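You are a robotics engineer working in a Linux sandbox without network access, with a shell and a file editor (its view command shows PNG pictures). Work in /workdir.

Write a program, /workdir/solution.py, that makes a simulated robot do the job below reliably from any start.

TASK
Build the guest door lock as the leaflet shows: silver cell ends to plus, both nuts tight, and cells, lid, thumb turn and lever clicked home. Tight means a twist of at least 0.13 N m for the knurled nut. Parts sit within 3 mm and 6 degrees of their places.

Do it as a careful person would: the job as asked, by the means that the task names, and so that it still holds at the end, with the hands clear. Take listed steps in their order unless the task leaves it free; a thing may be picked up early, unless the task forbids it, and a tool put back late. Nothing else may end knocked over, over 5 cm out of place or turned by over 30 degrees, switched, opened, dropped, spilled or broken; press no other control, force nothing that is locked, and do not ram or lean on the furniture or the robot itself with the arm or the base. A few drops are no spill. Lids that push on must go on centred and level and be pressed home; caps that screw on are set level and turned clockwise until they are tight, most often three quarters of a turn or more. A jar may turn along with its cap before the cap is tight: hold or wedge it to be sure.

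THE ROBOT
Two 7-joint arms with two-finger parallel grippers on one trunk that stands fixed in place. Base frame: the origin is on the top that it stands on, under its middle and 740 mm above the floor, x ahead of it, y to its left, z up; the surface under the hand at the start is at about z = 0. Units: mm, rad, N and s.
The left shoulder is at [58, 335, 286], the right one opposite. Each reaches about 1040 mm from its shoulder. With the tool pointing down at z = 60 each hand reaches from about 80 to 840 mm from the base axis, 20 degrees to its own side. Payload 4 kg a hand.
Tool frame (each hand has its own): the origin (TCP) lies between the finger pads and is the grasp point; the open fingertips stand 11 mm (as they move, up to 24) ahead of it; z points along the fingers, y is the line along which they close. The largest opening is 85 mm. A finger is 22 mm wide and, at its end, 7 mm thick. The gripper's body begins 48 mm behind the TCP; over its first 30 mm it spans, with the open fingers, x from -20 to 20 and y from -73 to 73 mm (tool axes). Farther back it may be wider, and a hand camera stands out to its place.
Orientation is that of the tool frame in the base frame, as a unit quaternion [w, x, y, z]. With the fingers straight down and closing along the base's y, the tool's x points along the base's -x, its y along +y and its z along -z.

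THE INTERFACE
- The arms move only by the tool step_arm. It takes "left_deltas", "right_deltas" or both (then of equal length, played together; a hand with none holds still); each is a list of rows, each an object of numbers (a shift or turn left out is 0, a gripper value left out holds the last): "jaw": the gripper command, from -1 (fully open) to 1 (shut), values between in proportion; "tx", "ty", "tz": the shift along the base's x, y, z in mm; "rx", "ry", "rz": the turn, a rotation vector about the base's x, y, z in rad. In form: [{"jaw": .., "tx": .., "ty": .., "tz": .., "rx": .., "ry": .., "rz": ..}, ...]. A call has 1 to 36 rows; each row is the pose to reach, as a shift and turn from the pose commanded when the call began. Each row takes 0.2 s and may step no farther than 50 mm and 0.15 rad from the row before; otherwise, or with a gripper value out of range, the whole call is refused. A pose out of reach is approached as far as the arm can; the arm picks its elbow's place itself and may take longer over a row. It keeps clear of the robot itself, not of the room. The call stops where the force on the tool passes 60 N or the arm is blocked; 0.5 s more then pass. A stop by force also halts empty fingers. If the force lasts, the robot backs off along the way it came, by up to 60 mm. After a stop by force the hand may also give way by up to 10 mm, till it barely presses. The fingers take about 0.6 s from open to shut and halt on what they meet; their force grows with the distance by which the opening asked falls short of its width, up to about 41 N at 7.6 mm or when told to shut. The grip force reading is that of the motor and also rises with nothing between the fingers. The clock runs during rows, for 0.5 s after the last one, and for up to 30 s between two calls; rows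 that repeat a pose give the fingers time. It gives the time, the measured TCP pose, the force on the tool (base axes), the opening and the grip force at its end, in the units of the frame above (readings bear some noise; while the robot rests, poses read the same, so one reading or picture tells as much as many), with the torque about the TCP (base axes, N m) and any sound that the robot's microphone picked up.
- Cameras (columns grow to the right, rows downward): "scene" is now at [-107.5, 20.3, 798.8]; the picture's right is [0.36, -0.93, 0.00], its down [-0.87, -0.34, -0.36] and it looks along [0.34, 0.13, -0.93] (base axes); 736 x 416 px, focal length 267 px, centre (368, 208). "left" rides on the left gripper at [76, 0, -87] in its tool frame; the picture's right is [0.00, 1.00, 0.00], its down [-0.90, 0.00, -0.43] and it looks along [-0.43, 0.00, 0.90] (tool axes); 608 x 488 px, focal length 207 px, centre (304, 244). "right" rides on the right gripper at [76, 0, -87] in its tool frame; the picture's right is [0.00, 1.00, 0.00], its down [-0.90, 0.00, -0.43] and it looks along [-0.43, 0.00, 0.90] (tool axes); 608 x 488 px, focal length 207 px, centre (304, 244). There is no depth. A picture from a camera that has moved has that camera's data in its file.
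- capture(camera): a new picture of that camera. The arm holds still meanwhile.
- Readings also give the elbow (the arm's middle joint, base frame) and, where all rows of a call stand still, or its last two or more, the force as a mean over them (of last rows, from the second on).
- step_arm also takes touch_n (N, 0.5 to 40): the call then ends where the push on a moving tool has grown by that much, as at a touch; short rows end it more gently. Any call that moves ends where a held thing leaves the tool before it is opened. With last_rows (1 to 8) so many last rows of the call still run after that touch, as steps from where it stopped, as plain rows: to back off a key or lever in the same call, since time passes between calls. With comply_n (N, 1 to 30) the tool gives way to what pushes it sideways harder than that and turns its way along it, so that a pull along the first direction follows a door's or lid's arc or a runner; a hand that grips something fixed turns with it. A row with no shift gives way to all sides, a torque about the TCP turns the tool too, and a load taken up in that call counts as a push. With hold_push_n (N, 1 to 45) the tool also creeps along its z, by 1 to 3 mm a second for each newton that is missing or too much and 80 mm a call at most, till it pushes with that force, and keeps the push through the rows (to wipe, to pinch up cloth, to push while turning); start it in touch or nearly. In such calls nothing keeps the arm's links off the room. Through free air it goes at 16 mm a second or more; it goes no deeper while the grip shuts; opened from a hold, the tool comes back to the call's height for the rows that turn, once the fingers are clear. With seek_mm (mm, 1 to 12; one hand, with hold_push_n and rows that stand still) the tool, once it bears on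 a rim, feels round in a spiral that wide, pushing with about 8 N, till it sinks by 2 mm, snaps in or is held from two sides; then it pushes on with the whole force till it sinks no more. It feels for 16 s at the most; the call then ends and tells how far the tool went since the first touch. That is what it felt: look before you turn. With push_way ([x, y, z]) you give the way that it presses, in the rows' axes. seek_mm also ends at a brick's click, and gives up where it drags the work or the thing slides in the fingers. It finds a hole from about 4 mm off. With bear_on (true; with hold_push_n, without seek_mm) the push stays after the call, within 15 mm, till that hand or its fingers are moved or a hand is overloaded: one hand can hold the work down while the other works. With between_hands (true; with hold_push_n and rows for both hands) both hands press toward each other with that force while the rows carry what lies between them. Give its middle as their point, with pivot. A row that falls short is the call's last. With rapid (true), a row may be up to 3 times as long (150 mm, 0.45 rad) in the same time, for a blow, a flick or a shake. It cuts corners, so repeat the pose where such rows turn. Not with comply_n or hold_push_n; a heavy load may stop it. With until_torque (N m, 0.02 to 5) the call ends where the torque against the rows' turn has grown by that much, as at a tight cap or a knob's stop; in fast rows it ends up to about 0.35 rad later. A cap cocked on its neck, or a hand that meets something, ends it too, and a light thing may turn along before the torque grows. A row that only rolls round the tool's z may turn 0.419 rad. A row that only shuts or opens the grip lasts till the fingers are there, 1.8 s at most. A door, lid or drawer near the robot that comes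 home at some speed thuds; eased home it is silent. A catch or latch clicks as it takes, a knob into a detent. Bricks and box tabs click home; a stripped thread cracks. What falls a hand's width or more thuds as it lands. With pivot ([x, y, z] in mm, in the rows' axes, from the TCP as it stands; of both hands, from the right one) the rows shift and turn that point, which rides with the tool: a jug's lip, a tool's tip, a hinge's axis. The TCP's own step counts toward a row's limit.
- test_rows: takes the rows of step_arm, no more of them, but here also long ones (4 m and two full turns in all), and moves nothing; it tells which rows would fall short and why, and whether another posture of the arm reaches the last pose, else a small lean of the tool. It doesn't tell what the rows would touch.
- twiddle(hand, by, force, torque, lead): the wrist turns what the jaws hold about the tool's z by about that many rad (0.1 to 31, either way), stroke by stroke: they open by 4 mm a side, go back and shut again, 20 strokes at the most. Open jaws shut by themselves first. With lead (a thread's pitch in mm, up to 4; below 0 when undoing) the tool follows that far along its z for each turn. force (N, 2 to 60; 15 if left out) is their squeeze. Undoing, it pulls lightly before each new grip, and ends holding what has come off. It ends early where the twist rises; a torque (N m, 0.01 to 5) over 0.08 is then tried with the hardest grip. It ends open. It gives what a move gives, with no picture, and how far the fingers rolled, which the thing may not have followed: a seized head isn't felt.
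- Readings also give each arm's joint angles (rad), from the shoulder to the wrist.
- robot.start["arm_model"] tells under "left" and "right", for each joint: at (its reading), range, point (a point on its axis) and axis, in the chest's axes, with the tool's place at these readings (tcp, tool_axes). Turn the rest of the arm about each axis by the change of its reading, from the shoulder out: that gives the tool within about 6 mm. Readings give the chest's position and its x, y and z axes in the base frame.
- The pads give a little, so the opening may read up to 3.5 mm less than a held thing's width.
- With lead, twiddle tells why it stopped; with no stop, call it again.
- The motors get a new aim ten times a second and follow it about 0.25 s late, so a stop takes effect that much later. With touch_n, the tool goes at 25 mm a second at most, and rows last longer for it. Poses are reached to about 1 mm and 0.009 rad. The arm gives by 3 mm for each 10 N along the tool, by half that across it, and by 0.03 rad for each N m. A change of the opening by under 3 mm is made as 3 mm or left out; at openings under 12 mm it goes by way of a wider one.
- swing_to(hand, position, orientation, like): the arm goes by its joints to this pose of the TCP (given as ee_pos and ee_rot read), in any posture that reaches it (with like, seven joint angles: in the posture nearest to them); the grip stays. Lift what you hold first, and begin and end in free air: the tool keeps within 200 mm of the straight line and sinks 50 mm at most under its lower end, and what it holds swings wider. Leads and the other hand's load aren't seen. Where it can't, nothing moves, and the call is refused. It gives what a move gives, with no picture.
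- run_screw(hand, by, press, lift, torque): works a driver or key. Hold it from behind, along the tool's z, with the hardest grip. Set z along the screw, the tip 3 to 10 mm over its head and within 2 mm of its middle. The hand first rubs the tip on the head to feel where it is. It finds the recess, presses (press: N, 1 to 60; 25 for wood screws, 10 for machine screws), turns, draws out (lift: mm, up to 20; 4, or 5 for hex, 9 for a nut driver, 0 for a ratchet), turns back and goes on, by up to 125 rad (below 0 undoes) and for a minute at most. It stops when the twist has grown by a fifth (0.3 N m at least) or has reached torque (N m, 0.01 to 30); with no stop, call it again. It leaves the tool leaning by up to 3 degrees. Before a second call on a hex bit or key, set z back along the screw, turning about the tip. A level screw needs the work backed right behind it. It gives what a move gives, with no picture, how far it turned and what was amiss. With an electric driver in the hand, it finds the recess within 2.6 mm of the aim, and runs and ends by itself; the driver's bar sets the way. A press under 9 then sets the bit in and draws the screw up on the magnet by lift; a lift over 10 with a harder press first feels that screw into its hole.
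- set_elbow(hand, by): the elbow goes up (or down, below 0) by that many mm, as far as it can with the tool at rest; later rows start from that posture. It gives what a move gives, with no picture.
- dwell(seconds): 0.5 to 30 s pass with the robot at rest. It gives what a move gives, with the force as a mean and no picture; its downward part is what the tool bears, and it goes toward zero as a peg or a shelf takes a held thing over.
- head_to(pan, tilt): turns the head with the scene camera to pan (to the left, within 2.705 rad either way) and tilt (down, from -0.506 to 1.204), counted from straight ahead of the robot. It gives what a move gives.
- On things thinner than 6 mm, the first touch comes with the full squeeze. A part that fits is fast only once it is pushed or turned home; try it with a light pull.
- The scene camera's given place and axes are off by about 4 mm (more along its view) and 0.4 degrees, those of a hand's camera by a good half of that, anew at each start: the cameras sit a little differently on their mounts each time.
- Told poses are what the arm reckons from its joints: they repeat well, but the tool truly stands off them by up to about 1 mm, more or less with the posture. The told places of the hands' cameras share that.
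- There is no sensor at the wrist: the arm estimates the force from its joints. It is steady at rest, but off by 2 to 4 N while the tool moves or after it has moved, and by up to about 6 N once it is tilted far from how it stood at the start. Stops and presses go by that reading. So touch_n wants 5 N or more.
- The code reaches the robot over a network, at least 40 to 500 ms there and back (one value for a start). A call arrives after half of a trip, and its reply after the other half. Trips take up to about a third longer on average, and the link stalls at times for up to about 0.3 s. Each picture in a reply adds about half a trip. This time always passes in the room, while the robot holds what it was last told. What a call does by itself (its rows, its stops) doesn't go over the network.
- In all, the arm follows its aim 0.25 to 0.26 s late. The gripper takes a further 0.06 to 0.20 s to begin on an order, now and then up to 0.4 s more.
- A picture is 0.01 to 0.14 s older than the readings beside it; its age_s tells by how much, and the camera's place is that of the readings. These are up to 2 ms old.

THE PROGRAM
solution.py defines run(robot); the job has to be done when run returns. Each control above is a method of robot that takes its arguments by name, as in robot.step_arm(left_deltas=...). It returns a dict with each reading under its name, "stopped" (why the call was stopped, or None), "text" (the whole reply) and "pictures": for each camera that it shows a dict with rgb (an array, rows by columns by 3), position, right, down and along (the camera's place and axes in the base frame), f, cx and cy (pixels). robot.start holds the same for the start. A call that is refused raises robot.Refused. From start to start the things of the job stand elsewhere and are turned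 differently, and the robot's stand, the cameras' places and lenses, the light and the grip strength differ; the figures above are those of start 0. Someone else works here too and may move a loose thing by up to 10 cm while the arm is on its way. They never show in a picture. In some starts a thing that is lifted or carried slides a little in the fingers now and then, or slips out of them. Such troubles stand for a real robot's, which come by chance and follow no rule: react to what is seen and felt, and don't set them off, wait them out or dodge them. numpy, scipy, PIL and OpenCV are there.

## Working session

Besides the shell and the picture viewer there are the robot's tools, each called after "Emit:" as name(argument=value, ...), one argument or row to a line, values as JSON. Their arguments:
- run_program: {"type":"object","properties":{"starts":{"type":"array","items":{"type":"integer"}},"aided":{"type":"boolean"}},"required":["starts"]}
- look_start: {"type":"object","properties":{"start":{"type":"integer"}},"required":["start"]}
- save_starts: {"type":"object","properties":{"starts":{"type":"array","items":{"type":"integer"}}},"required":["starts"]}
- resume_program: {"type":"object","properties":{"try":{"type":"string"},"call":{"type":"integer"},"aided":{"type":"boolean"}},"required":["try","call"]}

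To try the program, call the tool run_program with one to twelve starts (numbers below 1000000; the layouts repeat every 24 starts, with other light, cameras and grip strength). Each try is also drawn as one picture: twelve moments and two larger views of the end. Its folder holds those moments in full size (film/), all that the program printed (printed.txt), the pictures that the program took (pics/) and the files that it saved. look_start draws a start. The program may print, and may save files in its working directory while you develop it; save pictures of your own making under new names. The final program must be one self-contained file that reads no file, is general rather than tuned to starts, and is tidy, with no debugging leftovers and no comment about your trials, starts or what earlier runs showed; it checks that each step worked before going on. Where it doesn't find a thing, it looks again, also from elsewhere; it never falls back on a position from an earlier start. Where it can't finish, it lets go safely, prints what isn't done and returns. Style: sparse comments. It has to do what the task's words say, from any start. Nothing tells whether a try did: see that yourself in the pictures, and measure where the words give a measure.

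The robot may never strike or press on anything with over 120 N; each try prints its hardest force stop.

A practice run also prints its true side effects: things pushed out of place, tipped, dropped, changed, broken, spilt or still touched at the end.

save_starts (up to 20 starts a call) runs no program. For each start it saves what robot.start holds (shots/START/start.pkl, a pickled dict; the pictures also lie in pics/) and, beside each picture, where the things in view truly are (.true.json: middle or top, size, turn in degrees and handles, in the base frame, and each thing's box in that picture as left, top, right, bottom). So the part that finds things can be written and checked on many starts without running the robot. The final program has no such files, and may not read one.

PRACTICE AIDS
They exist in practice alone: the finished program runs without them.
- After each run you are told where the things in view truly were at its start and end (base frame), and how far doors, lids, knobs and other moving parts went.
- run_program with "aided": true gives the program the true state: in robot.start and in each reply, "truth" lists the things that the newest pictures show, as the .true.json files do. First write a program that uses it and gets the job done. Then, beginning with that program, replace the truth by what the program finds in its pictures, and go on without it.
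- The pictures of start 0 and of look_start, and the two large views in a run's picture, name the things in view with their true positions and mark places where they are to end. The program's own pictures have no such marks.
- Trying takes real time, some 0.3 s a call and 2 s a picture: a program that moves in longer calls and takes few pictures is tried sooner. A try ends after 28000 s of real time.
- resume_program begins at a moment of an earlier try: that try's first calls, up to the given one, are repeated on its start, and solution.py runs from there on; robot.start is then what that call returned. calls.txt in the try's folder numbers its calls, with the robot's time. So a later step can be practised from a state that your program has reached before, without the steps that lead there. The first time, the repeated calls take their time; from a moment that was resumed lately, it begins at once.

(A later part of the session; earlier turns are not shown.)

```bash
cd /workdir; cat src/d_view.py
```

```text
# ---------------------------------------------------------------- pictures

MOUNT = shift(75.8, 0, -86.8) @ turn(y=-np.arcsin(0.43)) @ turn(z=pi / 2)


class View:
    def __init__(self, picture, bench, arm=None):
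        self.bench, self.arm = bench, arm
        self.f, self.centre = picture['f'], np.array([picture['cx'], picture['cy']]) - 0.5
        self.rgb = cv2.GaussianBlur(picture['rgb'][..., :3].astype(np.float32), (0, 0), 0.6)
        self.size = np.array(self.rgb.shape[1::-1])
        self.told = np.eye(4)
        self.told[:3] = np.array([picture[k] for k in ('right', 'down', 'along', 'position')]).T
        hands = {a: a.hand for a in bench.arms}
        self.hand = hands.get(arm)
        self.robot = [bench.body, *hands.values(), *[link for a in bench.arms for link in a.links]]

    @property
    def pose(self):
        return self.hand.pose @ self.arm.camera.pose if self.arm else self.told

    def project(self, points):
        local = apply(inv(self.pose), points)
        depth = np.maximum(local[..., 2:], 1e-3)
        return self.centre + self.f * local[..., :2] / depth, depth[..., 0]

    def rays(self, pixels):
        rays = np.c_[(pixels - self.centre) / self.f, np.ones(len(pixels))] @ self.pose[:3, :3].T
        return rays / norm(rays, axis=1)[:, None]

    def inside(self, pixels, border=3):
        return ((pixels > border) & (pixels < self.size - 1 - border)).all(-1)

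    def cast(self, pixels, things):
        """What the things should show at these pixels: range, stuff and a number for the face."""
        eye, rays = self.pose[:3, 3], self.rays(pixels)
        best = np.where(rays[:, 2] < 0, eye[2] / np.maximum(-rays[:, 2], 1e-6), 1e6)
        stuff, label = np.zeros(len(rays), int), np.full(len(rays), -1)
        for n, thing in enumerate(things):
            met, far, shown, face = thing.cast(eye, rays, best)
            best[met], stuff[met], label[met] = far, shown, n * 1000 + shown * 4 + face
        return best, stuff, label

    def across(self, points, ways):
        """Pixels of edge points, the edges' normals in the picture, and pixels per mm along the edge."""
        pixels = self.project(points)[0]
        along = (self.project(points + 0.1 * ways)[0] - pixels) * 10
        length = norm(along, axis=1) + 1e-9
        return pixels, np.c_[-along[:, 1], along[:, 0]] / length[:, None], length


def sample(image, pixels):
    pixels = pixels.astype(np.float32)
    return cv2.remap(image, pixels[..., 0], pixels[..., 1], cv2.INTER_LINEAR, borderMode=cv2.BORDER_REPLICATE)


class Outline:
    """The edges of a thing that a view should show."""

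    def __init__(self, thing, view, others):
        self.thing, self.view = thing, view
        eye = view.pose[:3, 3]
        points, ways, solid, edge = thing.shape.edges(apply(inv(thing.pose), eye))
        world = apply(thing.pose, points)
        pixels, normal, length = view.across(world, ways @ thing.pose[:3, :3].T)
        keep = np.flatnonzero(view.inside(pixels) & (length > 0.15))
        pixels, normal = pixels[keep], normal[keep]
        things = [thing] + [t for t in others + view.robot if t is not thing]
        probes = pixels + np.array([0, -0.3, 0.3, -2, 2])[:, None, None] * normal
        far, stuff, label = (a.reshape(5, -1) for a in view.cast(probes.reshape(-1, 2), things))
        reach = norm(world[keep] - eye, axis=1)
        seen = (far[0] > reach - 0.5) & ((label[1] != label[2]) | (np.abs(far[1] - far[2]) > 3))
        seen &= ((label[3:] // 1000 <= 0) | (far[3:] > reach - 3)).all(0)
        lone = (label[1] == label[3]) & (label[2] == label[4])
        weight = np.array([s.trust for s in thing.shape.solids], float)[solid[keep]]
        weight *= np.where(lone, 1, 0.15) * np.where(stuff[1] == stuff[2], 0.4, 1)
        weight *= np.where(world[keep, 2] < 0.7, 0.3, 1) * np.minimum(1, length[keep] * thing.shape.spacing / 1.5)
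        keep = keep[seen]
        self.points, self.ways, self.solid, self.edge = points[keep], ways[keep], solid[keep], edge[keep]
        self.weight, self.sides = weight[seen], stuff[1:3, seen]

    def profile(self, reach):
        """The points, the edge strength every half pixel to either side of them, and their pixels per mm."""
        view, pose = self.view, self.thing.pose
        world = apply(pose, self.points)
        pixels, normal, _ = view.across(world, self.ways @ pose[:3, :3].T)
        steps = np.arange(-reach - 1, reach + 1.01, 0.5)
        colours = sample(view.rgb, pixels[:, None] + steps[:, None] * normal[:, None])
        slope = colours[:, 2:] - colours[:, :-2]
        for lag in SIGNS:
            slope = slope + 0.5 * np.roll(slope, lag, 0) * (np.roll(self.edge, lag) == self.edge)[:, None, None]
        camera = view.pose
        depth = (world - camera[:3, 3]) @ camera[:3, 2]
        gain = np.c_[normal * view.f, -((pixels - view.centre) * normal).sum(1)] / depth[:, None]
        return world, norm(slope, axis=2) / 2.25, gain @ camera[:3, :3].T

    def measure(self, reach):
        """The points, how far off the best edge within reach is and how clear, and their pixels per mm."""
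        world, strength, gain = self.profile(reach)
        left, mid, right = strength[:, :-2], strength[:, 1:-1], strength[:, 2:]
        steps = np.arange(-reach, reach + 0.01, 0.5)
        merit = (mid >= left) * (mid > right) * mid / (mid + 25) / (1 + (steps / reach) ** 2 * 2)
        rows, best = np.arange(len(mid)), merit.argmax(1)
        left, mid, right = left[rows, best], mid[rows, best], right[rows, best]
        offset = steps[best] + 0.25 * np.clip((right - left) / (2 * mid - left - right + 1e-6), -1, 1)
        return world, offset, (merit[rows, best] > 0) * mid ** 2 / (mid ** 2 + 100), gain


def jacobian(frame, points, gain):
    """Pixel offsets per twist of the points in that frame."""
    axes = frame[:3, :3]
    return np.c_[gain @ axes, np.cross(points - frame[:3, 3], gain) @ axes]


def robust(offset, reach):
    return 1 / (1 + (offset / (0.5 * reach - 0.25)) ** 2) ** 2


# A freedom in a fit: the mover's pose may twist in the frame, by about sigma along and about each axis.
Play = namedtuple('Play', 'mover frame sigma')


def play(mover, frame, along, about):
    return Play(mover, frame, np.r_[np.broadcast_to(along, 3), np.broadcast_to(about, 3)] + 1e-6)


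def fit(things, views, others, plays, reaches=(4, 3, 2, 1.5, 1.5)):
    """Moves things, hands and cameras until the things' edges lie on those in the pictures."""
    firsts = [p.mover.pose for p in plays]
    sigma = np.concatenate([p.sigma for p in plays])
    state = np.zeros(len(sigma))
    for count, reach in enumerate(reaches):
        if count % 2 == 0:
            outlines = [Outline(t, v, things + others) for v in views for t in things
                        if t.kind != 'hand' or t is v.hand]
        matrix, vector = np.diag(sigma ** -2), -state / sigma ** 2
        for outline in outlines:
            if len(outline.points) < 3:
                continue
            view = outline.view
            world, offset, clear, gain = outline.measure(reach)
            slopes = np.zeros((len(world), len(sigma)))
            for k, (mover, frame, _) in enumerate(plays):
                sign = (mover is outline.thing) - (mover is view.hand)
                if view.arm and mover is view.arm.camera:
                    sign, frame = -1, view.hand.pose @ frame
                if sign:
                    slopes[:, 6 * k:6 * k + 6] = sign * jacobian(frame, world, gain)
            weight = outline.weight * clear * robust(offset, reach) / 0.5 ** 2
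            matrix += slopes.T @ (slopes * weight[:, None])
            vector += slopes.T @ (weight * offset)
        state += np.linalg.solve(matrix, vector)
        for (mover, frame, _), first, step in zip(plays, firsts, state.reshape(-1, 6)):
            mover.pose = frame @ twist(step) @ inv(frame) @ first
    return state.reshape(-1, 6)


def sweep(thing, views, others, frame, spans, count=13):
    """Tries the thing on a grid of twists in the frame. Leaves it where its edges fit best, and returns the good poses."""
    axes = [np.linspace(*from_to(span), count) if span else [0.0] for span in spans]
    grid = np.array(list(itertools.product(*axes)))
    score = np.zeros(len(grid))
    for view in views:
        outline = Outline(thing, view, others)
        if len(outline.points) < 3:
            continue
        world, strength, gain = outline.profile(24)
        merit = uniform_filter1d(strength ** 2 / (strength ** 2 + 150), 3, axis=1)
        rows = np.arange(0, len(world), len(world) // 400 + 1)
        at = np.rint(2 * grid @ jacobian(frame, world, gain)[rows].T).astype(int) + merit.shape[1] // 2
        score += merit[rows, np.clip(at, 0, merit.shape[1] - 1)] @ outline.weight[rows]
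    score *= 1 - 0.03 * ((grid / (np.abs(grid).max(0) + 1e-9)) ** 2).sum(1)
    peaks = np.flatnonzero(score == maximum_filter(score.reshape([len(axis) for axis in axes]), 3).ravel())
    poses = [frame @ twist(grid[k]) @ inv(frame) @ thing.pose for k in sorted(peaks, key=lambda k: -score[k])[:6]]
    thing.pose = poses[0]
    return poses


def edge_support(thing, views, others):
    """The share of the thing's edges that the views show where they should be."""
    found = expected = 0.0
    for view in views:
        outline = Outline(thing, view, others)
        if len(outline.points) >= 3:
            _, offset, clear, _ = outline.measure(2)
            found += outline.weight @ (clear * robust(offset, 3))
            expected += outline.weight.sum()
    return found / (expected + 3)


def refit(thing, views, others, frame, along, about, spans, pitches=(0,)):
    """Fits a thing near its pose; or farther off, if the views clearly favour that. Returns the support."""
    def fitted(pose, about):
        thing.pose = pose
        fit([thing], views, others, [play(thing, frame, along, about)])
        return edge_support(thing, views, others), thing.pose

    first, found = thing.pose, []
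    near = fitted(first, about)
    for pitch in pitches if near[0] < 0.6 else []:
        thing.pose = frame @ turn(y=pitch) @ inv(frame) @ first
        poses = sweep(thing, views, others, frame, spans, 11)[:max(1, 6 // len(pitches))]
        found += [fitted(pose, np.maximum(about, 0.03 * Y)) for pose in poses]
    far = max(found, key=lambda pair: pair[0], default=near)
    thing.dbg = [round(float(f[0]), 2) for f in (near, far)]  # dbg
    support, thing.pose = far if far[0] > 1.25 * near[0] + 0.08 else near
    return support
```

```bash
cd /workdir; cat src/e_find.py src/m_search.py
```

```text
# ---------------------------------------------------------------- colours

# A small network that tells the stuffs apart, in light and in shade. A row is one unit: eleven
# weights for the cues and a bias, in hundredths, then its votes for the stuffs, in tenths.
NET = np.array('''
    4   19 -142   10   72 -406    1  -52  -28   11 -364   43   42   90  -25  -76  -65   69  -31   99    1  -65   -3
  -31  471 -798  110  132 -999   13   43   63   73  358    5 -101    5   40  -28   -5   -3   16   50   40  -32    8
   45  125  -75   37   56   17  -56  -19   98   35  -52   -8  -99   86   96   12  -42  -28   33   -7  -50    7    9
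 -105  -21 -304   42   77 -999  -27   84  106 -130 -238    3   21    2  -89  -34  -13  -16   68  -85  -32  112   46
  -18   42  -50   37  -26  104   10    2  118  -18 -173    6    7  -49  -58   53  -27   38    4   99    3  -16  -58
   55 -118  237  -45  -85  396    7  -23  -22  527 -999  -11   19   35  -18  -25   32   14   18   42 -120  -14   14
   49   -7  187   50    2  -41   -1  -55   -3   26  123   44   85  -99  -14   53   40  -11  -17  -85  -38  -21   75
  -48 -158 -469  -15 -152 -580    8   -7   27  -15 -460  -30  -30  -36   64   -2   -1   39    7   33  -99  -55   84
   48  324 -571   55  182 -224   47   -6  -86  103   83  -40   99    0   -4   50    5   12   -1  -62  -83   26   -6
   -6 -169   -4   29 -101 -125  -28   35   34   26  858   31   71   -5   18  -25   16   41  -25    3   17  -99  -16
   16  -16   57   -3   66  277   -3  -12   25  176 -328   19   86   -7   -8   64   -4  -88  -63  -99   69   -5   54
  -49 -191 -282  -57 -115 -506    7  -71   21  180  168   25  -18  -53    9   23  -48   23   11  -16   99   39  -78
   -9  -62   82  -36  -31 -116  -89 -114  -34  -15  116   51   21    4  -53   13  -13  -45  -57   24   13    6   99
   14  -61   -7   74  215  357  -11   34  -35  133  329  -42  -35  -31  -21  -28   -5   -1   -1   75   99   -3  -83
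  -45   -5  511   41 -149  443   -9   -8   71 -170  312   62   21    7  -99   25   68   29  -46   58  -40    8  -43
   29   19  201   33    5  139  -12   65  -56   67   63    9  -99  -50  -51   92   38  -79  -34   22   45   26   85
    0    0    0    0    0    0    0    0    0    0    0  100   22  -19   43  -21  -15   -5  -18   20   15   -1  -21
'''.split(), np.float32).reshape(-1, 12 + len(STUFFS))


def tint(rgb, table):
    """Brightness, redness and greenness against the table."""
    red, green, blue = np.moveaxis(np.log((rgb / table + 0.12) / 1.12), -1, 0)
    return np.stack([(red + green + blue) / 3, red - blue, green - (red + blue) / 2], -1)


def table_colour(colours):
    """The commonest pale colour."""
    colours = colours[::len(colours) // 1500 + 1] + 1
    tints = tint(colours, np.median(colours, 0)) / [0.15, 0.03, 0.02]
    near = cdist(tints, tints) < 1
    return np.median(colours[near[(near.sum(1) * colours[:, 2] ** 2).argmax()]], 0)


def likeness(tints):
    """How much each pixel looks like each stuff, from 0 to 1. The room around the bench counts as white."""
    near, wide = (cv2.GaussianBlur(tints, (0, 0), sigma) for sigma in (1.5, 5))
    rough = cv2.morphologyEx(tints[..., 0], cv2.MORPH_GRADIENT, np.ones((3, 3)))
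    cues = np.dstack([tints, near, rough, cv2.GaussianBlur(rough, (0, 0), 2), (tints - wide)[..., 0], wide[..., 1:]])
    votes = np.maximum(cues.reshape(-1, 11) @ NET[:, :11].T + NET[:, 11], 0) @ NET[:, 12:] / 1000
    odds = np.exp(votes - votes.max(1, keepdims=True))
    return 2 - 2 / (1 + odds / odds.sum(1, keepdims=True))


class Canvas:
    """What each second pixel of a view looks like, and what the known things would show there."""

    def __init__(self, view, things):
        self.view, self.eye, self.size = view, view.pose[:3, 3], view.size // 2
        pixels = np.indices(self.size[::-1]).reshape(2, -1).T[:, ::-1] * 2 + 0.5
        self.rays = view.rays(pixels).astype(np.float32)
        far, stuff, label = view.cast(pixels, view.robot + things)
        self.far, self.stuff = np.float32(far), np.uint8(stuff)
        colours = cv2.resize(view.rgb, tuple(self.size), interpolation=cv2.INTER_AREA)
        off = np.abs(self.eye + self.rays * self.far[:, None] - view.bench.middle)
        bare = (self.stuff == 0) & (self.far < 3 * self.eye[2]) & (off[:, :2] < WORK_AREA).all(1)
        table = table_colour(colours.reshape(-1, 3)[bare | (bare.sum() < 100)])
        self.looks = np.float16(likeness(tint(colours, table)))
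        self.on_robot = (label >= 0) & (label < 1000 * len(view.robot))
        self.paint()

    def paint(self, *things):
        for thing in things:
            met, far, stuff, _ = thing.cast(self.eye, self.rays, self.far)
            self.far[met], self.stuff[met] = far, stuff
        edges = cv2.morphologyEx(self.stuff.reshape(self.size[::-1]), cv2.MORPH_GRADIENT, np.ones((5, 5)))
        # Where two stuffs meet, their colours blend into a thin line that looks like steel.
        steel = np.float32(self.looks[:, STUFFS.index('steel')]).reshape(edges.shape)
        blends = (edges > 0) * cv2.morphologyEx(steel, cv2.MORPH_TOPHAT, np.ones((4, 4)))
        self.explained = np.max([self.looks[np.arange(len(self.stuff)), self.stuff], self.on_robot, blends.ravel()], 0)

    def spill(self, at, shape):
        """How far these pixels show unexplained stuff of that shape, or the room."""
        alike = self.looks[at[:, None], [*{*shape.stuff[shape.bulky], STUFFS.index('white')}]].sum(1)
        return (1 - self.explained[at]) * np.minimum(1, alike + 0.2)

    def gains(self, thing):
        """The pixels that would show the thing, and how much better that would explain each."""
        met, _, stuff, _ = thing.cast(self.eye, self.rays, self.far)
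        return met, self.looks[met, stuff] - self.explained[met]

    def lacks(self, thing):
        """Whether there is plainly bare table where a known thing should be."""
        met = thing.cast(self.eye, self.rays, self.far + 0.1)[0]
        return len(met) > 40 and norm(thing.middle - self.eye) < 350 and self.looks[met, 0].mean() > 0.85

    def around(self, at):
        mask = np.zeros(self.size[::-1], np.uint8)
        mask.flat[at] = 1
        return np.flatnonzero(cv2.dilate(mask, np.ones((9, 9))) > cv2.dilate(mask, np.ones((5, 5))))

    def locate(self, points):
        """The points in view, their pixels, and weights by how near they are."""
        pixels, depth = self.view.project(points)
        seen = np.flatnonzero(self.view.inside(pixels) & (depth > 10))
        at = (pixels[seen] / 2).astype(int) @ [1, self.size[0]]
        reach = norm(points[seen] - self.eye, axis=1)
        free = reach < self.far[at] + 4
        return seen[free], at[free], (300 / reach[free]) ** 2


def colour_match(thing, canvases):
    gains = np.concatenate([canvas.gains(thing)[1] for canvas in canvases])
    return gains.sum() / (len(gains) + 10)


def strangeness(thing, canvases):
    """How far the thing seems to be a piece of something larger."""
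    rings = np.concatenate([c.spill(c.around(c.gains(thing)[0]), thing.shape) for c in canvases])
    return rings.sum() / (len(rings) + 1)


def face(thing, view, z, length, width):
    """The brightness of the middle of a thing's face at height z, every half millimetre."""
    x, y = np.meshgrid(np.arange(-length, length, 0.5), np.arange(width, -width, -0.5))
    return sample(view.rgb, view.project(apply(thing.pose, np.dstack([x, y, np.full(x.shape, z)])))[0]).mean(2)


def lettering(lid, views):
    """How well the words on the lid read along its x."""
    words = cv2.putText(np.zeros((90, 330), np.float32), '4 x AA', (10, 75), cv2.FONT_HERSHEY_SIMPLEX, 2.5, 1, 11)
    words = cv2.copyMakeBorder(words[np.ix_(words.any(1), np.arange(*np.flatnonzero(words.any(0))[[0, -1]]))], 8, 8, 8, 8, 0)
    words = cv2.GaussianBlur(cv2.resize(words, LETTERS, interpolation=cv2.INTER_AREA), (0, 0), 1)
    patches = [face(lid, view, PRINTED['lid'], 22, 10) for view in views]
    return sum(max(0, cv2.matchTemplate(patch, words, cv2.TM_CCOEFF_NORMED).max()) ** 4 for patch in patches)


def has_print(thing, views):
    """Whether pale print stands out where the thing's upper side bears it."""
    patches = [np.log(face(thing, view, PRINTED[thing.kind], 24, 10) + 10) for view in views]
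    peaks = [cv2.morphologyEx(patch, cv2.MORPH_TOPHAT, np.ones((13, 13))) for patch in patches]
    return np.median(np.percentile(peaks, 95, (1, 2))) > 0.14


def wrong_end(nut, views):
    """Whether the views show the nut's hole on its dome, or none in its underside."""
    votes = 0.0
    for view, (z, way) in itertools.product(views, ((0, -1), (nut.shape.high[2], 1))):
        facing = way * unit(apply(inv(nut.pose), view.pose[:3, 3]) - z * Z)[2]
        if facing > 0.3:
            dips = cv2.morphologyEx(np.log(face(nut, view, z, 8, 8) + 10), cv2.MORPH_BLACKHAT, np.ones((17, 17)))
            votes += facing * way * min(dips[13:19, 13:19].max() - 0.22, 0.3)
    return votes > 0


def red_tab(holder, canvases):
    """Above 0 if there is red where the holder's tab should show, below 0 if there is none."""
    red, seen = STUFFS.index('red'), []
    for canvas in canvases:
        met, _, stuff, _ = holder.cast(canvas.eye, canvas.rays, canvas.far)
        seen += list(canvas.looks[met[stuff == red], red] - 0.25)
    return sum(seen) / (len(seen) + 5)


def stencils(thing, cell):
    """Seen from above: where the thing shows each of its main stuffs, and a ring around it."""
    half = int(thing.shape.radius / cell) + 5
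    x, y = (np.indices((2 * half + 1,) * 2) - half) * cell
    rays = np.c_[x.ravel() / 1e5, y.ravel() / 1e5, -np.ones(x.size)]
    met, _, stuff, _ = thing.cast(1e5 * UP, rays / norm(rays, axis=1)[:, None], np.full(x.size, np.inf))
    shown = np.full(x.shape, -1)
    shown.flat[met] = stuff
    counts = np.bincount(stuff)
    masks = {s: np.float32(shown == s) / len(met) for s in np.argsort(-counts)[:2] if counts[s] > len(met) / 10}
    ring = np.float32(maximum_filter(shown >= 0, 9) & ~maximum_filter(shown >= 0, 5))
    return masks, 0.7 * ring / ring.sum()


def likely_poses(kind, up, canvases, ground, count):
    """Scores and poses, lying on a grid of ground points, at which a thing best explains the colours."""
    thing, cell = Thing(kind, lying(kind, up)), ground[1, 0, 0] - ground[0, 0, 0]
    masks, ring = stencils(thing, cell)
    points = ground.reshape(-1, 3) + UP * thing.middle[2]
    gains, weights = np.zeros((len(masks) + 1, len(points))), np.full(len(points), 0.1)
    for canvas in canvases:
        seen, at, weight = canvas.locate(points)
        gains[:-1, seen] += weight * (canvas.looks[at[:, None], list(masks)].T - canvas.explained[at])
        gains[-1, seen] += weight * canvas.spill(at, thing.shape)
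        weights[seen] += weight
    layers = list(zip(np.float32(gains / weights).reshape(-1, *ground.shape[:2]), [*masks.values(), -ring]))
    yaws = np.arange(0, 2 * pi / (FOLDS.get(kind, 1) if up[2] else 1) - 0.01, min(0.26, 12 / thing.shape.radius))
    scores = []
    for yaw in yaws:
        spin = cv2.getRotationMatrix2D((len(ring) // 2,) * 2, np.degrees(yaw), 1)
        scores.append(sum(cv2.filter2D(image, -1, cv2.warpAffine(mask, spin, ring.shape), borderType=cv2.BORDER_CONSTANT)
                          for image, mask in layers))
    best, found = np.max(scores, 0), []
    for _ in range(count):
        at = np.unravel_index(best.argmax(), best.shape)
        found.append((best[at], flat(*ground[at], yaws[np.argmax([s[at] for s in scores])]) @ thing.pose))
        best[norm(ground[..., :2] - ground[at][:2], axis=2) < max(15, thing.shape.radius * 0.6)] = -1
    return found

# ---------------------------------------------------------------- keeping track of things

SURE, LIKELY = 1.2, 0.7
SMALL = 25
GLANCES = np.array([0, 0.6, -0.6, 1.2, -1.2, 1.6, -1.6])
ASIDES = [0 * X] + [apply(turn(z=k * pi / 4), far * X) for far in (70, 140, 230) for k in (0, 1, -1, 2, -2, 3, -3, 4)]


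def turned(thing, angle, axis=Z):
    """The thing, turned about one of its own axes."""
    centre = thing.shape.middle + [2.5 * (thing.kind == 'holder'), 0, 0]
    return Thing(thing.kind, thing.pose @ shift(*centre) @ turn(*angle * axis) @ shift(*-centre))


def best_of(thing, canvases):
    """The pictures that show most of a thing."""
    counts = np.array([len(canvas.gains(thing)[0]) for canvas in canvases])
    return [canvases[k] for k in np.argsort(-counts)[:4] if counts[k] >= counts.max() / 6]


class Lookout(Bench):
    def canvases(self, views, *but):
        return [Canvas(view, self.things(*but)) for view in views]

    def base_of(self, thing):
        """What the thing stands in or on, if anything."""
        kind, place = STANDS.get(thing.kind, (None, None))
        return next((t for t in self.loose if t.kind == kind and abs(thing.pose[2, 2]) > 0.9
                     and t.gap(thing.skin) < 1), None)

    def riders(self, base):
        return [t for t in self.loose if self.base_of(t) is base]

    def forget(self, thing):
        for gone in [t for t in self.loose if t is thing] + self.riders(thing):
            self.loose.remove(gone)
            self.missing.append(gone)

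    def note(self, thing):
        self.missing.remove(thing)
        self.loose.append(thing)
        near = norm(GROUND - thing.middle, axis=2) < thing.shape.radius + 20
        if self.clutter[near].max(initial=0) < thing.shape.radius + 15:
            self.clutter[near] = 0

    def match(self, thing, canvases, *but):
        """How well the pictures bear a thing out, up to 2."""
        views = [canvas.view for canvas in canvases]
        edges = edge_support(thing, views, self.things(thing, *but))
        thing.dbg = colour_match(thing, canvases), edges, strangeness(thing, canvases)  # dbg
        if thing.kind in STANDS and abs(thing.pose[2, 2]) > 0.9:
            return 3 * edges
        wrong_side = (thing.kind in PRINTED and abs(thing.pose[2, 2]) > 0.9
                      and has_print(thing, views) != (thing.pose[2, 2] > 0))
        return colour_match(thing, canvases) + edges - strangeness(thing, canvases) - 0.5 * wrong_side

    def orient(self, thing, canvases):
        """Turns a thing whose ends differ the way that the pictures show. Tells whether it was otherwise."""
        if thing.kind == 'nut' and wrong_end(thing, [canvas.view for canvas in canvases]):
            thing.pose = turned(thing, pi, X).pose
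            return True
        count = {'board': 4, 'holder': 2, 'cell': 2, 'cover': 2, 'lid': 2}.get(thing.kind, 1)
        if count == 1:
            return False
        options = [turned(thing, 2 * pi * k / count) for k in range(count)]
        scores = np.array([self.match(t, canvases, thing) for t in options])
        if thing.kind == 'lid':
            scores += [3 * lettering(t, [canvas.view for canvas in canvases]) for t in options]
        if thing.kind == 'holder':
            scores += [red_tab(t, canvases) for t in options]
        thing.margin = np.diff(np.sort(scores)[-2:])[0]  # dbg
        scores[0] += 0.003
< truncated lines 272-284 >
... tilt = thing.pose, shift(*thing.middle), give / thing.shape.radius
        span = max(8, thing.shape.radius / 6)
        poses = sweep(thing, views, others, frame, (span, span, 0, 0, 0, min(0.2, span / thing.shape.radius)))[:3]
        merits = [colour_match(Thing(thing.kind, pose), canvases) - 0.05 * rank for rank, pose in enumerate(poses)]
        thing.pose = max(fitted(first), fitted(poses[np.argmax(merits)]), key=lambda pair: pair[0])[1]
        if self.orient(thing, canvases) or give:
            fitted(thing.pose)
        if thing.kind == 'cell':
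            thing.pose = turned(thing, -np.arctan2(*thing.pose[2, 1:3]), X).pose
        thing.pose = raised(thing.pose, max(0, -0.5 - thing.skin[:, 2].min()))
        return self.match(thing, canvases)

    def floor_under(self, points):
        """The heights of what lies under the points."""
        eye = points.mean(0) + 1e6 * UP
        rays = (points - eye) / norm(points - eye, axis=1)[:, None]
        far = eye[2] / -rays[:, 2]
        for thing in self.things():
            met, reach, *_ = thing.cast(eye, rays, far)
            far[met] = reach
        return eye[2] + far * rays[:, 2]

    def resting(self, kind, pose):
        """The poses in which a thing might come to rest there, each with how far its height is in doubt."""
        points = apply(pose, SHAPES[kind].skin)
        floor, centre = self.floor_under(points), points.mean(0)
        levels = np.unique(np.percentile(floor, (10, 70), method='nearest').round())
        found = [(raised(pose, level - points[:, 2].min()), 0) for level in levels]
        radius = SHAPES[kind].radius
        if 1 < np.ptp(floor) < (radius / 2 if radius > SMALL else np.inf):
            x, y, _ = (points - centre).T
            rise, *tilts = linprog([1, 2, 2, 2, 2], -np.c_[np.ones(len(x)), y, -x, -y, x], points[:, 2] - floor,
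                                   bounds=[(None, None)] + [(0, 0.3)] * 4).x
            tilt = turn(tilts[0] - tilts[2], tilts[1] - tilts[3])
            found.append((shift(*centre + rise * UP) @ tilt @ shift(*-centre) @ pose, 2 if radius > SMALL else 3))
        return found

    def sightings(self, kind, canvases, ground, fresh):
        """Where a thing seems to be, as (match, thing), best first. While fresh, things lie as they were laid out."""
        base, place = STANDS.get(kind, (None, None))
        stands = [Thing(kind, t.pose @ same @ place) for t in self.loose if t.kind == base for same in alike(base)]
        found = [(self.match(t, best_of(t, canvases)), t) for t in stands]
        ups = RESTS[kind][:(kind not in PINS) + (kind == 'lever') if fresh else None]
        count = 2 + 2 * sum(t.kind == kind for t in self.missing)
        seeds = sorted([s for up in ups for s in likely_poses(kind, up, canvases, ground, count)], key=lambda s: -s[0])
        for score, seed in seeds[:count + len(ups)]:
            centre = apply(seed, SHAPES[kind].middle)
            if score < max(0.0, 0.3 * seeds[0][0]) or self.fixtures[cells_of(centre[None])]:
                continue
            doubt = 0.08 * (not fresh and seed[2, :3] @ ups[0] < 0.9)
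            spins = 10 if SHAPES[kind].radius < SMALL and abs(seed[2, 2]) < 0.9 else 1
            for yaw in np.linspace(0, 2 * pi, spins, False):
                for pose, give in self.resting(kind, flat(*centre, yaw) @ shift(*-centre) @ seed):
                    guess = Thing(kind, pose)
                    found.append((self.examine(guess, canvases, give) - 0.03 * give - doubt, guess))
        found.sort(key=lambda pair: -pair[0])
        self.log.append((kind, fresh, [(q, t, 0) for q, t in found]))  # dbg
        return [(match, t) for k, (match, t) in enumerate(found) if all(t.gap(u.skin) > 0 for _, u in found[:k])]

    def ground(self, centre, reach):
        """A grid of points around a centre, on top of what is known to lie there."""
        axes = [np.arange(c - r, c + r, 3.0) for c, r in zip(centre[:2], np.broadcast_to(reach, 2))]
        plan = np.stack(np.meshgrid(*axes, indexing='ij'), -1)
        heights = minimum_filter(self.relief(), 5) * (self.clutter == 0)
        return np.dstack([plan, heights[cells_of(plan.reshape(-1, 2))].reshape(plan.shape[:2])])

    def search(self, canvases, centre, reach, fresh=False, likely=LIKELY):
        """Finds what is missing within reach of a point, the sure and large things first. Returns the doubtful."""
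        while canvases:
            ground, kinds = self.ground(centre, reach), [t.kind for t in self.missing]
            seen = {kind: self.sightings(kind, canvases, ground, fresh) for kind in dict.fromkeys(kinds)}
            pool = [pair for kind, found in seen.items() for pair in found[:kinds.count(kind)] if pair[0] > likely]
            if not pool:
                return seen
            least, taken = min(SURE, max(match for match, _ in pool) - 0.15), []
            for match, guess in sorted(pool, key=lambda pair: -pair[1].shape.radius):
                if match > least and all(t.gap(guess.skin) > 3 for t in taken):
                    thing = next(t for t in self.missing if t.kind == guess.kind)
                    thing.pose = guess.pose
                    thing.dbg, thing.margin = guess.dbg, getattr(guess, 'margin', 9)  # dbg
                    self.note(thing)
                    taken.append(thing)
            for canvas in canvases:
                canvas.paint(*taken)
        return {}

    def map_clutter(self, canvases):
        """Marks the ground that nothing known explains. Returns the large patches of it, with what lies behind them."""
        points = GROUND.reshape(-1, 3)
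        odd, weights = np.zeros(len(points)), np.full(len(points), 0.01)
        for canvas in canvases:
            seen, at, weight = canvas.locate(points)
            odd[seen] += weight * (1 - canvas.explained[at])
            weights[seen] += weight
        odd = cv2.morphologyEx(np.uint8(odd > 0.6 * weights).reshape(CELLS), cv2.MORPH_OPEN, np.ones((3, 3)))
        _, labels, stats, _ = cv2.connectedComponentsWithStats(odd)
        large = np.uint8(odd * (stats[labels, cv2.CC_STAT_AREA] > 600))
        centre, size = ((self.middle[:2] - CORNER) / CELL)[::-1], CELLS[::-1]
        behind = np.maximum.accumulate(cv2.warpPolar(large, (300, 720), centre, 300, cv2.WARP_FILL_OUTLIERS), 1)
        behind = cv2.warpPolar(behind, size, centre, 300, cv2.WARP_INVERSE_MAP | cv2.WARP_FILL_OUTLIERS)
        self.clutter = CELL * distance_transform_edt(odd | behind)
        return (large | behind) > 0

    def overview(self, pan=0.0):
        for arm in self.arms:
            arm.park()
        self.robot.head_to(pan=pan, tilt=1.1)
        return View(self.robot.capture(camera='scene')['pictures']['scene'], self)

    def find_door(self):
        for pan in (0.0, -0.5, 0.5):
            view = self.overview(pan)
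            canvases, found = self.canvases([view]), []
            for (_, pose), flip in itertools.product(likely_poses('door', Z, canvases, GROUND + 25 * UP, 2), (0, pi)):
                door = Thing('door', raised(pose, -25) @ turn(z=flip))
                sweep(door, [view], [], door.pose, (20, 20, 0, 0, 0, 0.08))
                fit([door], [view], [], [play(door, door.pose, (10, 10, 0.1), (0, 0, 0.1))])
                found.append((colour_match(door, canvases) + edge_support(door, [view], []), door))
            match, door = max(found, key=lambda pair: pair[0])
            if match > 1:
                self.door = door
                return view
        raise Trouble('the door is not to be seen')

    def view_door(self, arm):
        """Poses for pictures of the door at four turns of the hand."""
        door, tools = self.door, []
        for quarter, wanted in enumerate((40, -110, -70, 80)):
            yaw = yaw_of(door.pose) + quarter * pi / 2
            for x in sorted(np.arange(-180, 181, 20), key=lambda x: abs(x - wanted)):
                tool = self.viewpoint([arm], *apply(door.pose, (x, 0, 0))[:2], 150, (yaw, yaw + 0.5, yaw - 0.5))[1]
                if tool is not None:
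                    tools.append(tool)
                    break
        return tools

    def calibrate(self, views):
        """Finds the door, and where the cameras truly sit on the hands."""
        door, hands = self.door, [v.hand for v in views]
        plays = lambda: ([play(door, door.pose, (10, 10, 0.3), (0, 0, 0.05))]
                         + [play(arm.camera, MOUNT, (2, 2, 3), 0.004) for arm in self.arms])
        sweep(door, views, [], door.pose, (18, 18, 0, 0, 0, 0.04), 19)
        for _ in range(3):
            fit([door] + hands, views, [], plays(), (8, 6, 5, 4))
        fit([door] + hands, views, [], plays() + [play(hand, hand.pose, 0.4, 0.001) for hand in hands])
        print('door', door.pose[:3, 3], np.degrees(yaw_of(door.pose)), edge_support(door, views, []), *[untwist(inv(MOUNT) @ arm.camera.pose) * [1, 1, 1, 1e3, 1e3, 1e3] for arm in self.arms])  # dbg

    def pictures(self, stops):
        """Pictures from these (arm, tool pose) pairs, as far as they can be reached."""
        views, stops = [], [(arm, tool) for arm, tool in stops if arm]
        for arm, tool in sorted(stops, key=lambda s: (s[0].parked, s[0].sign, s[0].posture(aloft(s[1]), s[1])[0][6])):
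            with contextlib.suppress(Trouble):
                views.append(self.look_from(arm, tool))
        return views

    def tour(self, spots, z):
        """Stops for pictures of spots, given from the door. The hand looks at the far ones from beyond them."""
        return [self.viewpoint(self.arms, *self.middle[:2] + (x, y), z, pi * (x > 0) + GLANCES) for x, y in spots]

    def survey(self):
        overview = self.find_door()
        stops = self.tour(itertools.product((190, -120), (-460, -230, 230, 460)), 230)
        stops += [(arm, tool) for arm in self.arms for tool in self.view_door(arm)]
        self.map_clutter(self.canvases([overview]))
        views = self.pictures(stops)
        self.calibrate(views)
        for _ in range(2):
            rests = [t for t in self.loose if t.kind == 'rest']
            for thing in [t for t in self.loose if t.kind in GRIPS and any(rest.gap(t.skin) < 3 for rest in rests)]:
                self.forget(thing)
            self.search(self.canvases(views), self.middle + (40, 0, 0), (350, 650), fresh=True)
        self.fixtures = self.map_clutter(self.canvases(views + [overview]))
        print('missing', [t.kind for t in self.missing], 'weak', [(t.kind, round(float(sum(t.dbg[:2]) - t.dbg[2]), 2)) for t in self.loose if sum(t.dbg[:2]) - t.dbg[2] < 0.9 and t.kind not in STANDS])  # dbg

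    def close_ups(self, point, z, yaw, back):
        """Pictures of a point from two sides, with the hand over it and at that height where it can be."""
        at_hand, stops = [arm for arm in self.arms if not arm.parked], []
        points = point + 10 * np.array([0 * X, X, Y, -X, -Y])
        points[:, 2] = self.floor_under(points) + 6
        for yaws in (yaw + GLANCES, yaw + pi + GLANCES):
            tries = itertools.product(ASIDES, (at_hand, self.arms), (z, z + 45, TRAVEL_Z))
            found = (self.viewpoint(arms, *(point + aside)[:2], height, yaws, points, back)
                     for aside, arms, height in tries)
            stops.append(next((stop for stop in found if stop[0]), (None, None)))
        return self.pictures(stops)

    def look_for(self, lost, likely=LIKELY):
        """Searches near where a thing last was, and takes a closer look at what it finds."""
        self.forget(lost)
        point = lost.middle
        trace('look near', point)  # dbg
        before, views = list(self.loose), self.close_ups(point, 170, 0, 40)
        self.search(self.canvases(views), point, 170, likely=likely)
        for thing in [t for t in self.loose if t not in before and t.kind in GRIPS and not self.base_of(t)]:
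            trace('  found', thing.kind, thing.middle, 'up', thing.pose[2, :3], np.array(thing.dbg), SPY.off(thing))  # dbg
            self.forget(thing)
            yaw = np.arctan2(*thing.pose[1::-1, 2]) if abs(thing.pose[2, 2]) < 0.9 else pi / 2
            views += self.close_ups(thing.middle, thing.skin[:, 2].max() + 70, yaw, -10)
            self.search(self.canvases(views), thing.middle, 40 + thing.shape.radius, likely=likely)
            for t in self.loose[-1:]: trace('  closer', t.kind, t.middle, 'up', t.pose[2, :3], np.array(t.dbg), SPY.off(t))  # dbg

    def hunt(self, kind):
        """The loose things of a kind. Failing any, it looks all over the bench."""
        known = lambda: [t for t in self.loose if t.kind == kind]
        for offset, z, likely in ((0, 210, 0.6), (60, 170, 0.55), (-60, 170, 0.5)):
            if known():
                break
            trace('look all over', kind)  # dbg
            spots = itertools.product((170 + offset / 2, -140 + offset), np.linspace(-480, 480, 5) + offset)
            canvases = self.canvases(self.pictures(self.tour(spots, z)))
            doubtful = [t for _, t in self.search(canvases, self.middle, (400, 700)).get(kind, [])[:2]]
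            for lead in known() + doubtful + [t for t in self.missing if t.kind == kind and t.pose is not None]:
                if lead in self.loose or not known():
                    self.look_for(lead, likely)
        if not known():
            raise Gone(f'the {kind} is not to be found')
        return known()

    def confirm(self, part, view):
        """Fits a part to a close picture, and looks for neighbours that have gone. Tells whether all is as it was."""
        canvas, = self.canvases([view])
        gone = [t for t in self.loose if canvas.lacks(t)]
        for thing in gone:
            trace('gone', thing.kind, thing.middle)  # dbg
            self.forget(thing)
        if gone:
            self.search(self.canvases([view]), part.middle, 250)
            return False
        base = self.base_of(part) or part
        first, riders = base.pose, self.riders(base)
        self.forget(base)
        canvases = self.canvases([view])
        match = self.examine(base, canvases)
        others = self.sightings(base.kind, canvases, self.ground(base.middle, 130), False)
        trace('  confirm', base.kind, round(float(match), 2), np.array(base.dbg), untwist(inv(first) @ base.pose)[[0, 1, 2, 5]], [round(float(q), 2) for q, _ in others[:2]], SPY.off(base))  # dbg
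        if others and others[0][0] > max(match + 0.2, LIKELY + 0.1):
            match, base.pose = others[0][0], others[0][1].pose
        if max(match, edge_support(base, [view], self.things())) < LIKELY / 2:
            raise Lost(part, 'it is not where it was')
        self.note(base)
        for rider in riders:
            rider.pose = base.pose @ inv(first) @ rider.pose
            self.note(rider)
        if base is not part and self.match(part, canvases) < 0.4:
            raise Lost(part, 'it is not where it was')
        return norm((base.pose - first)[:3, 3]) < 5 and angle_between(base.pose, first) < 0.25
```

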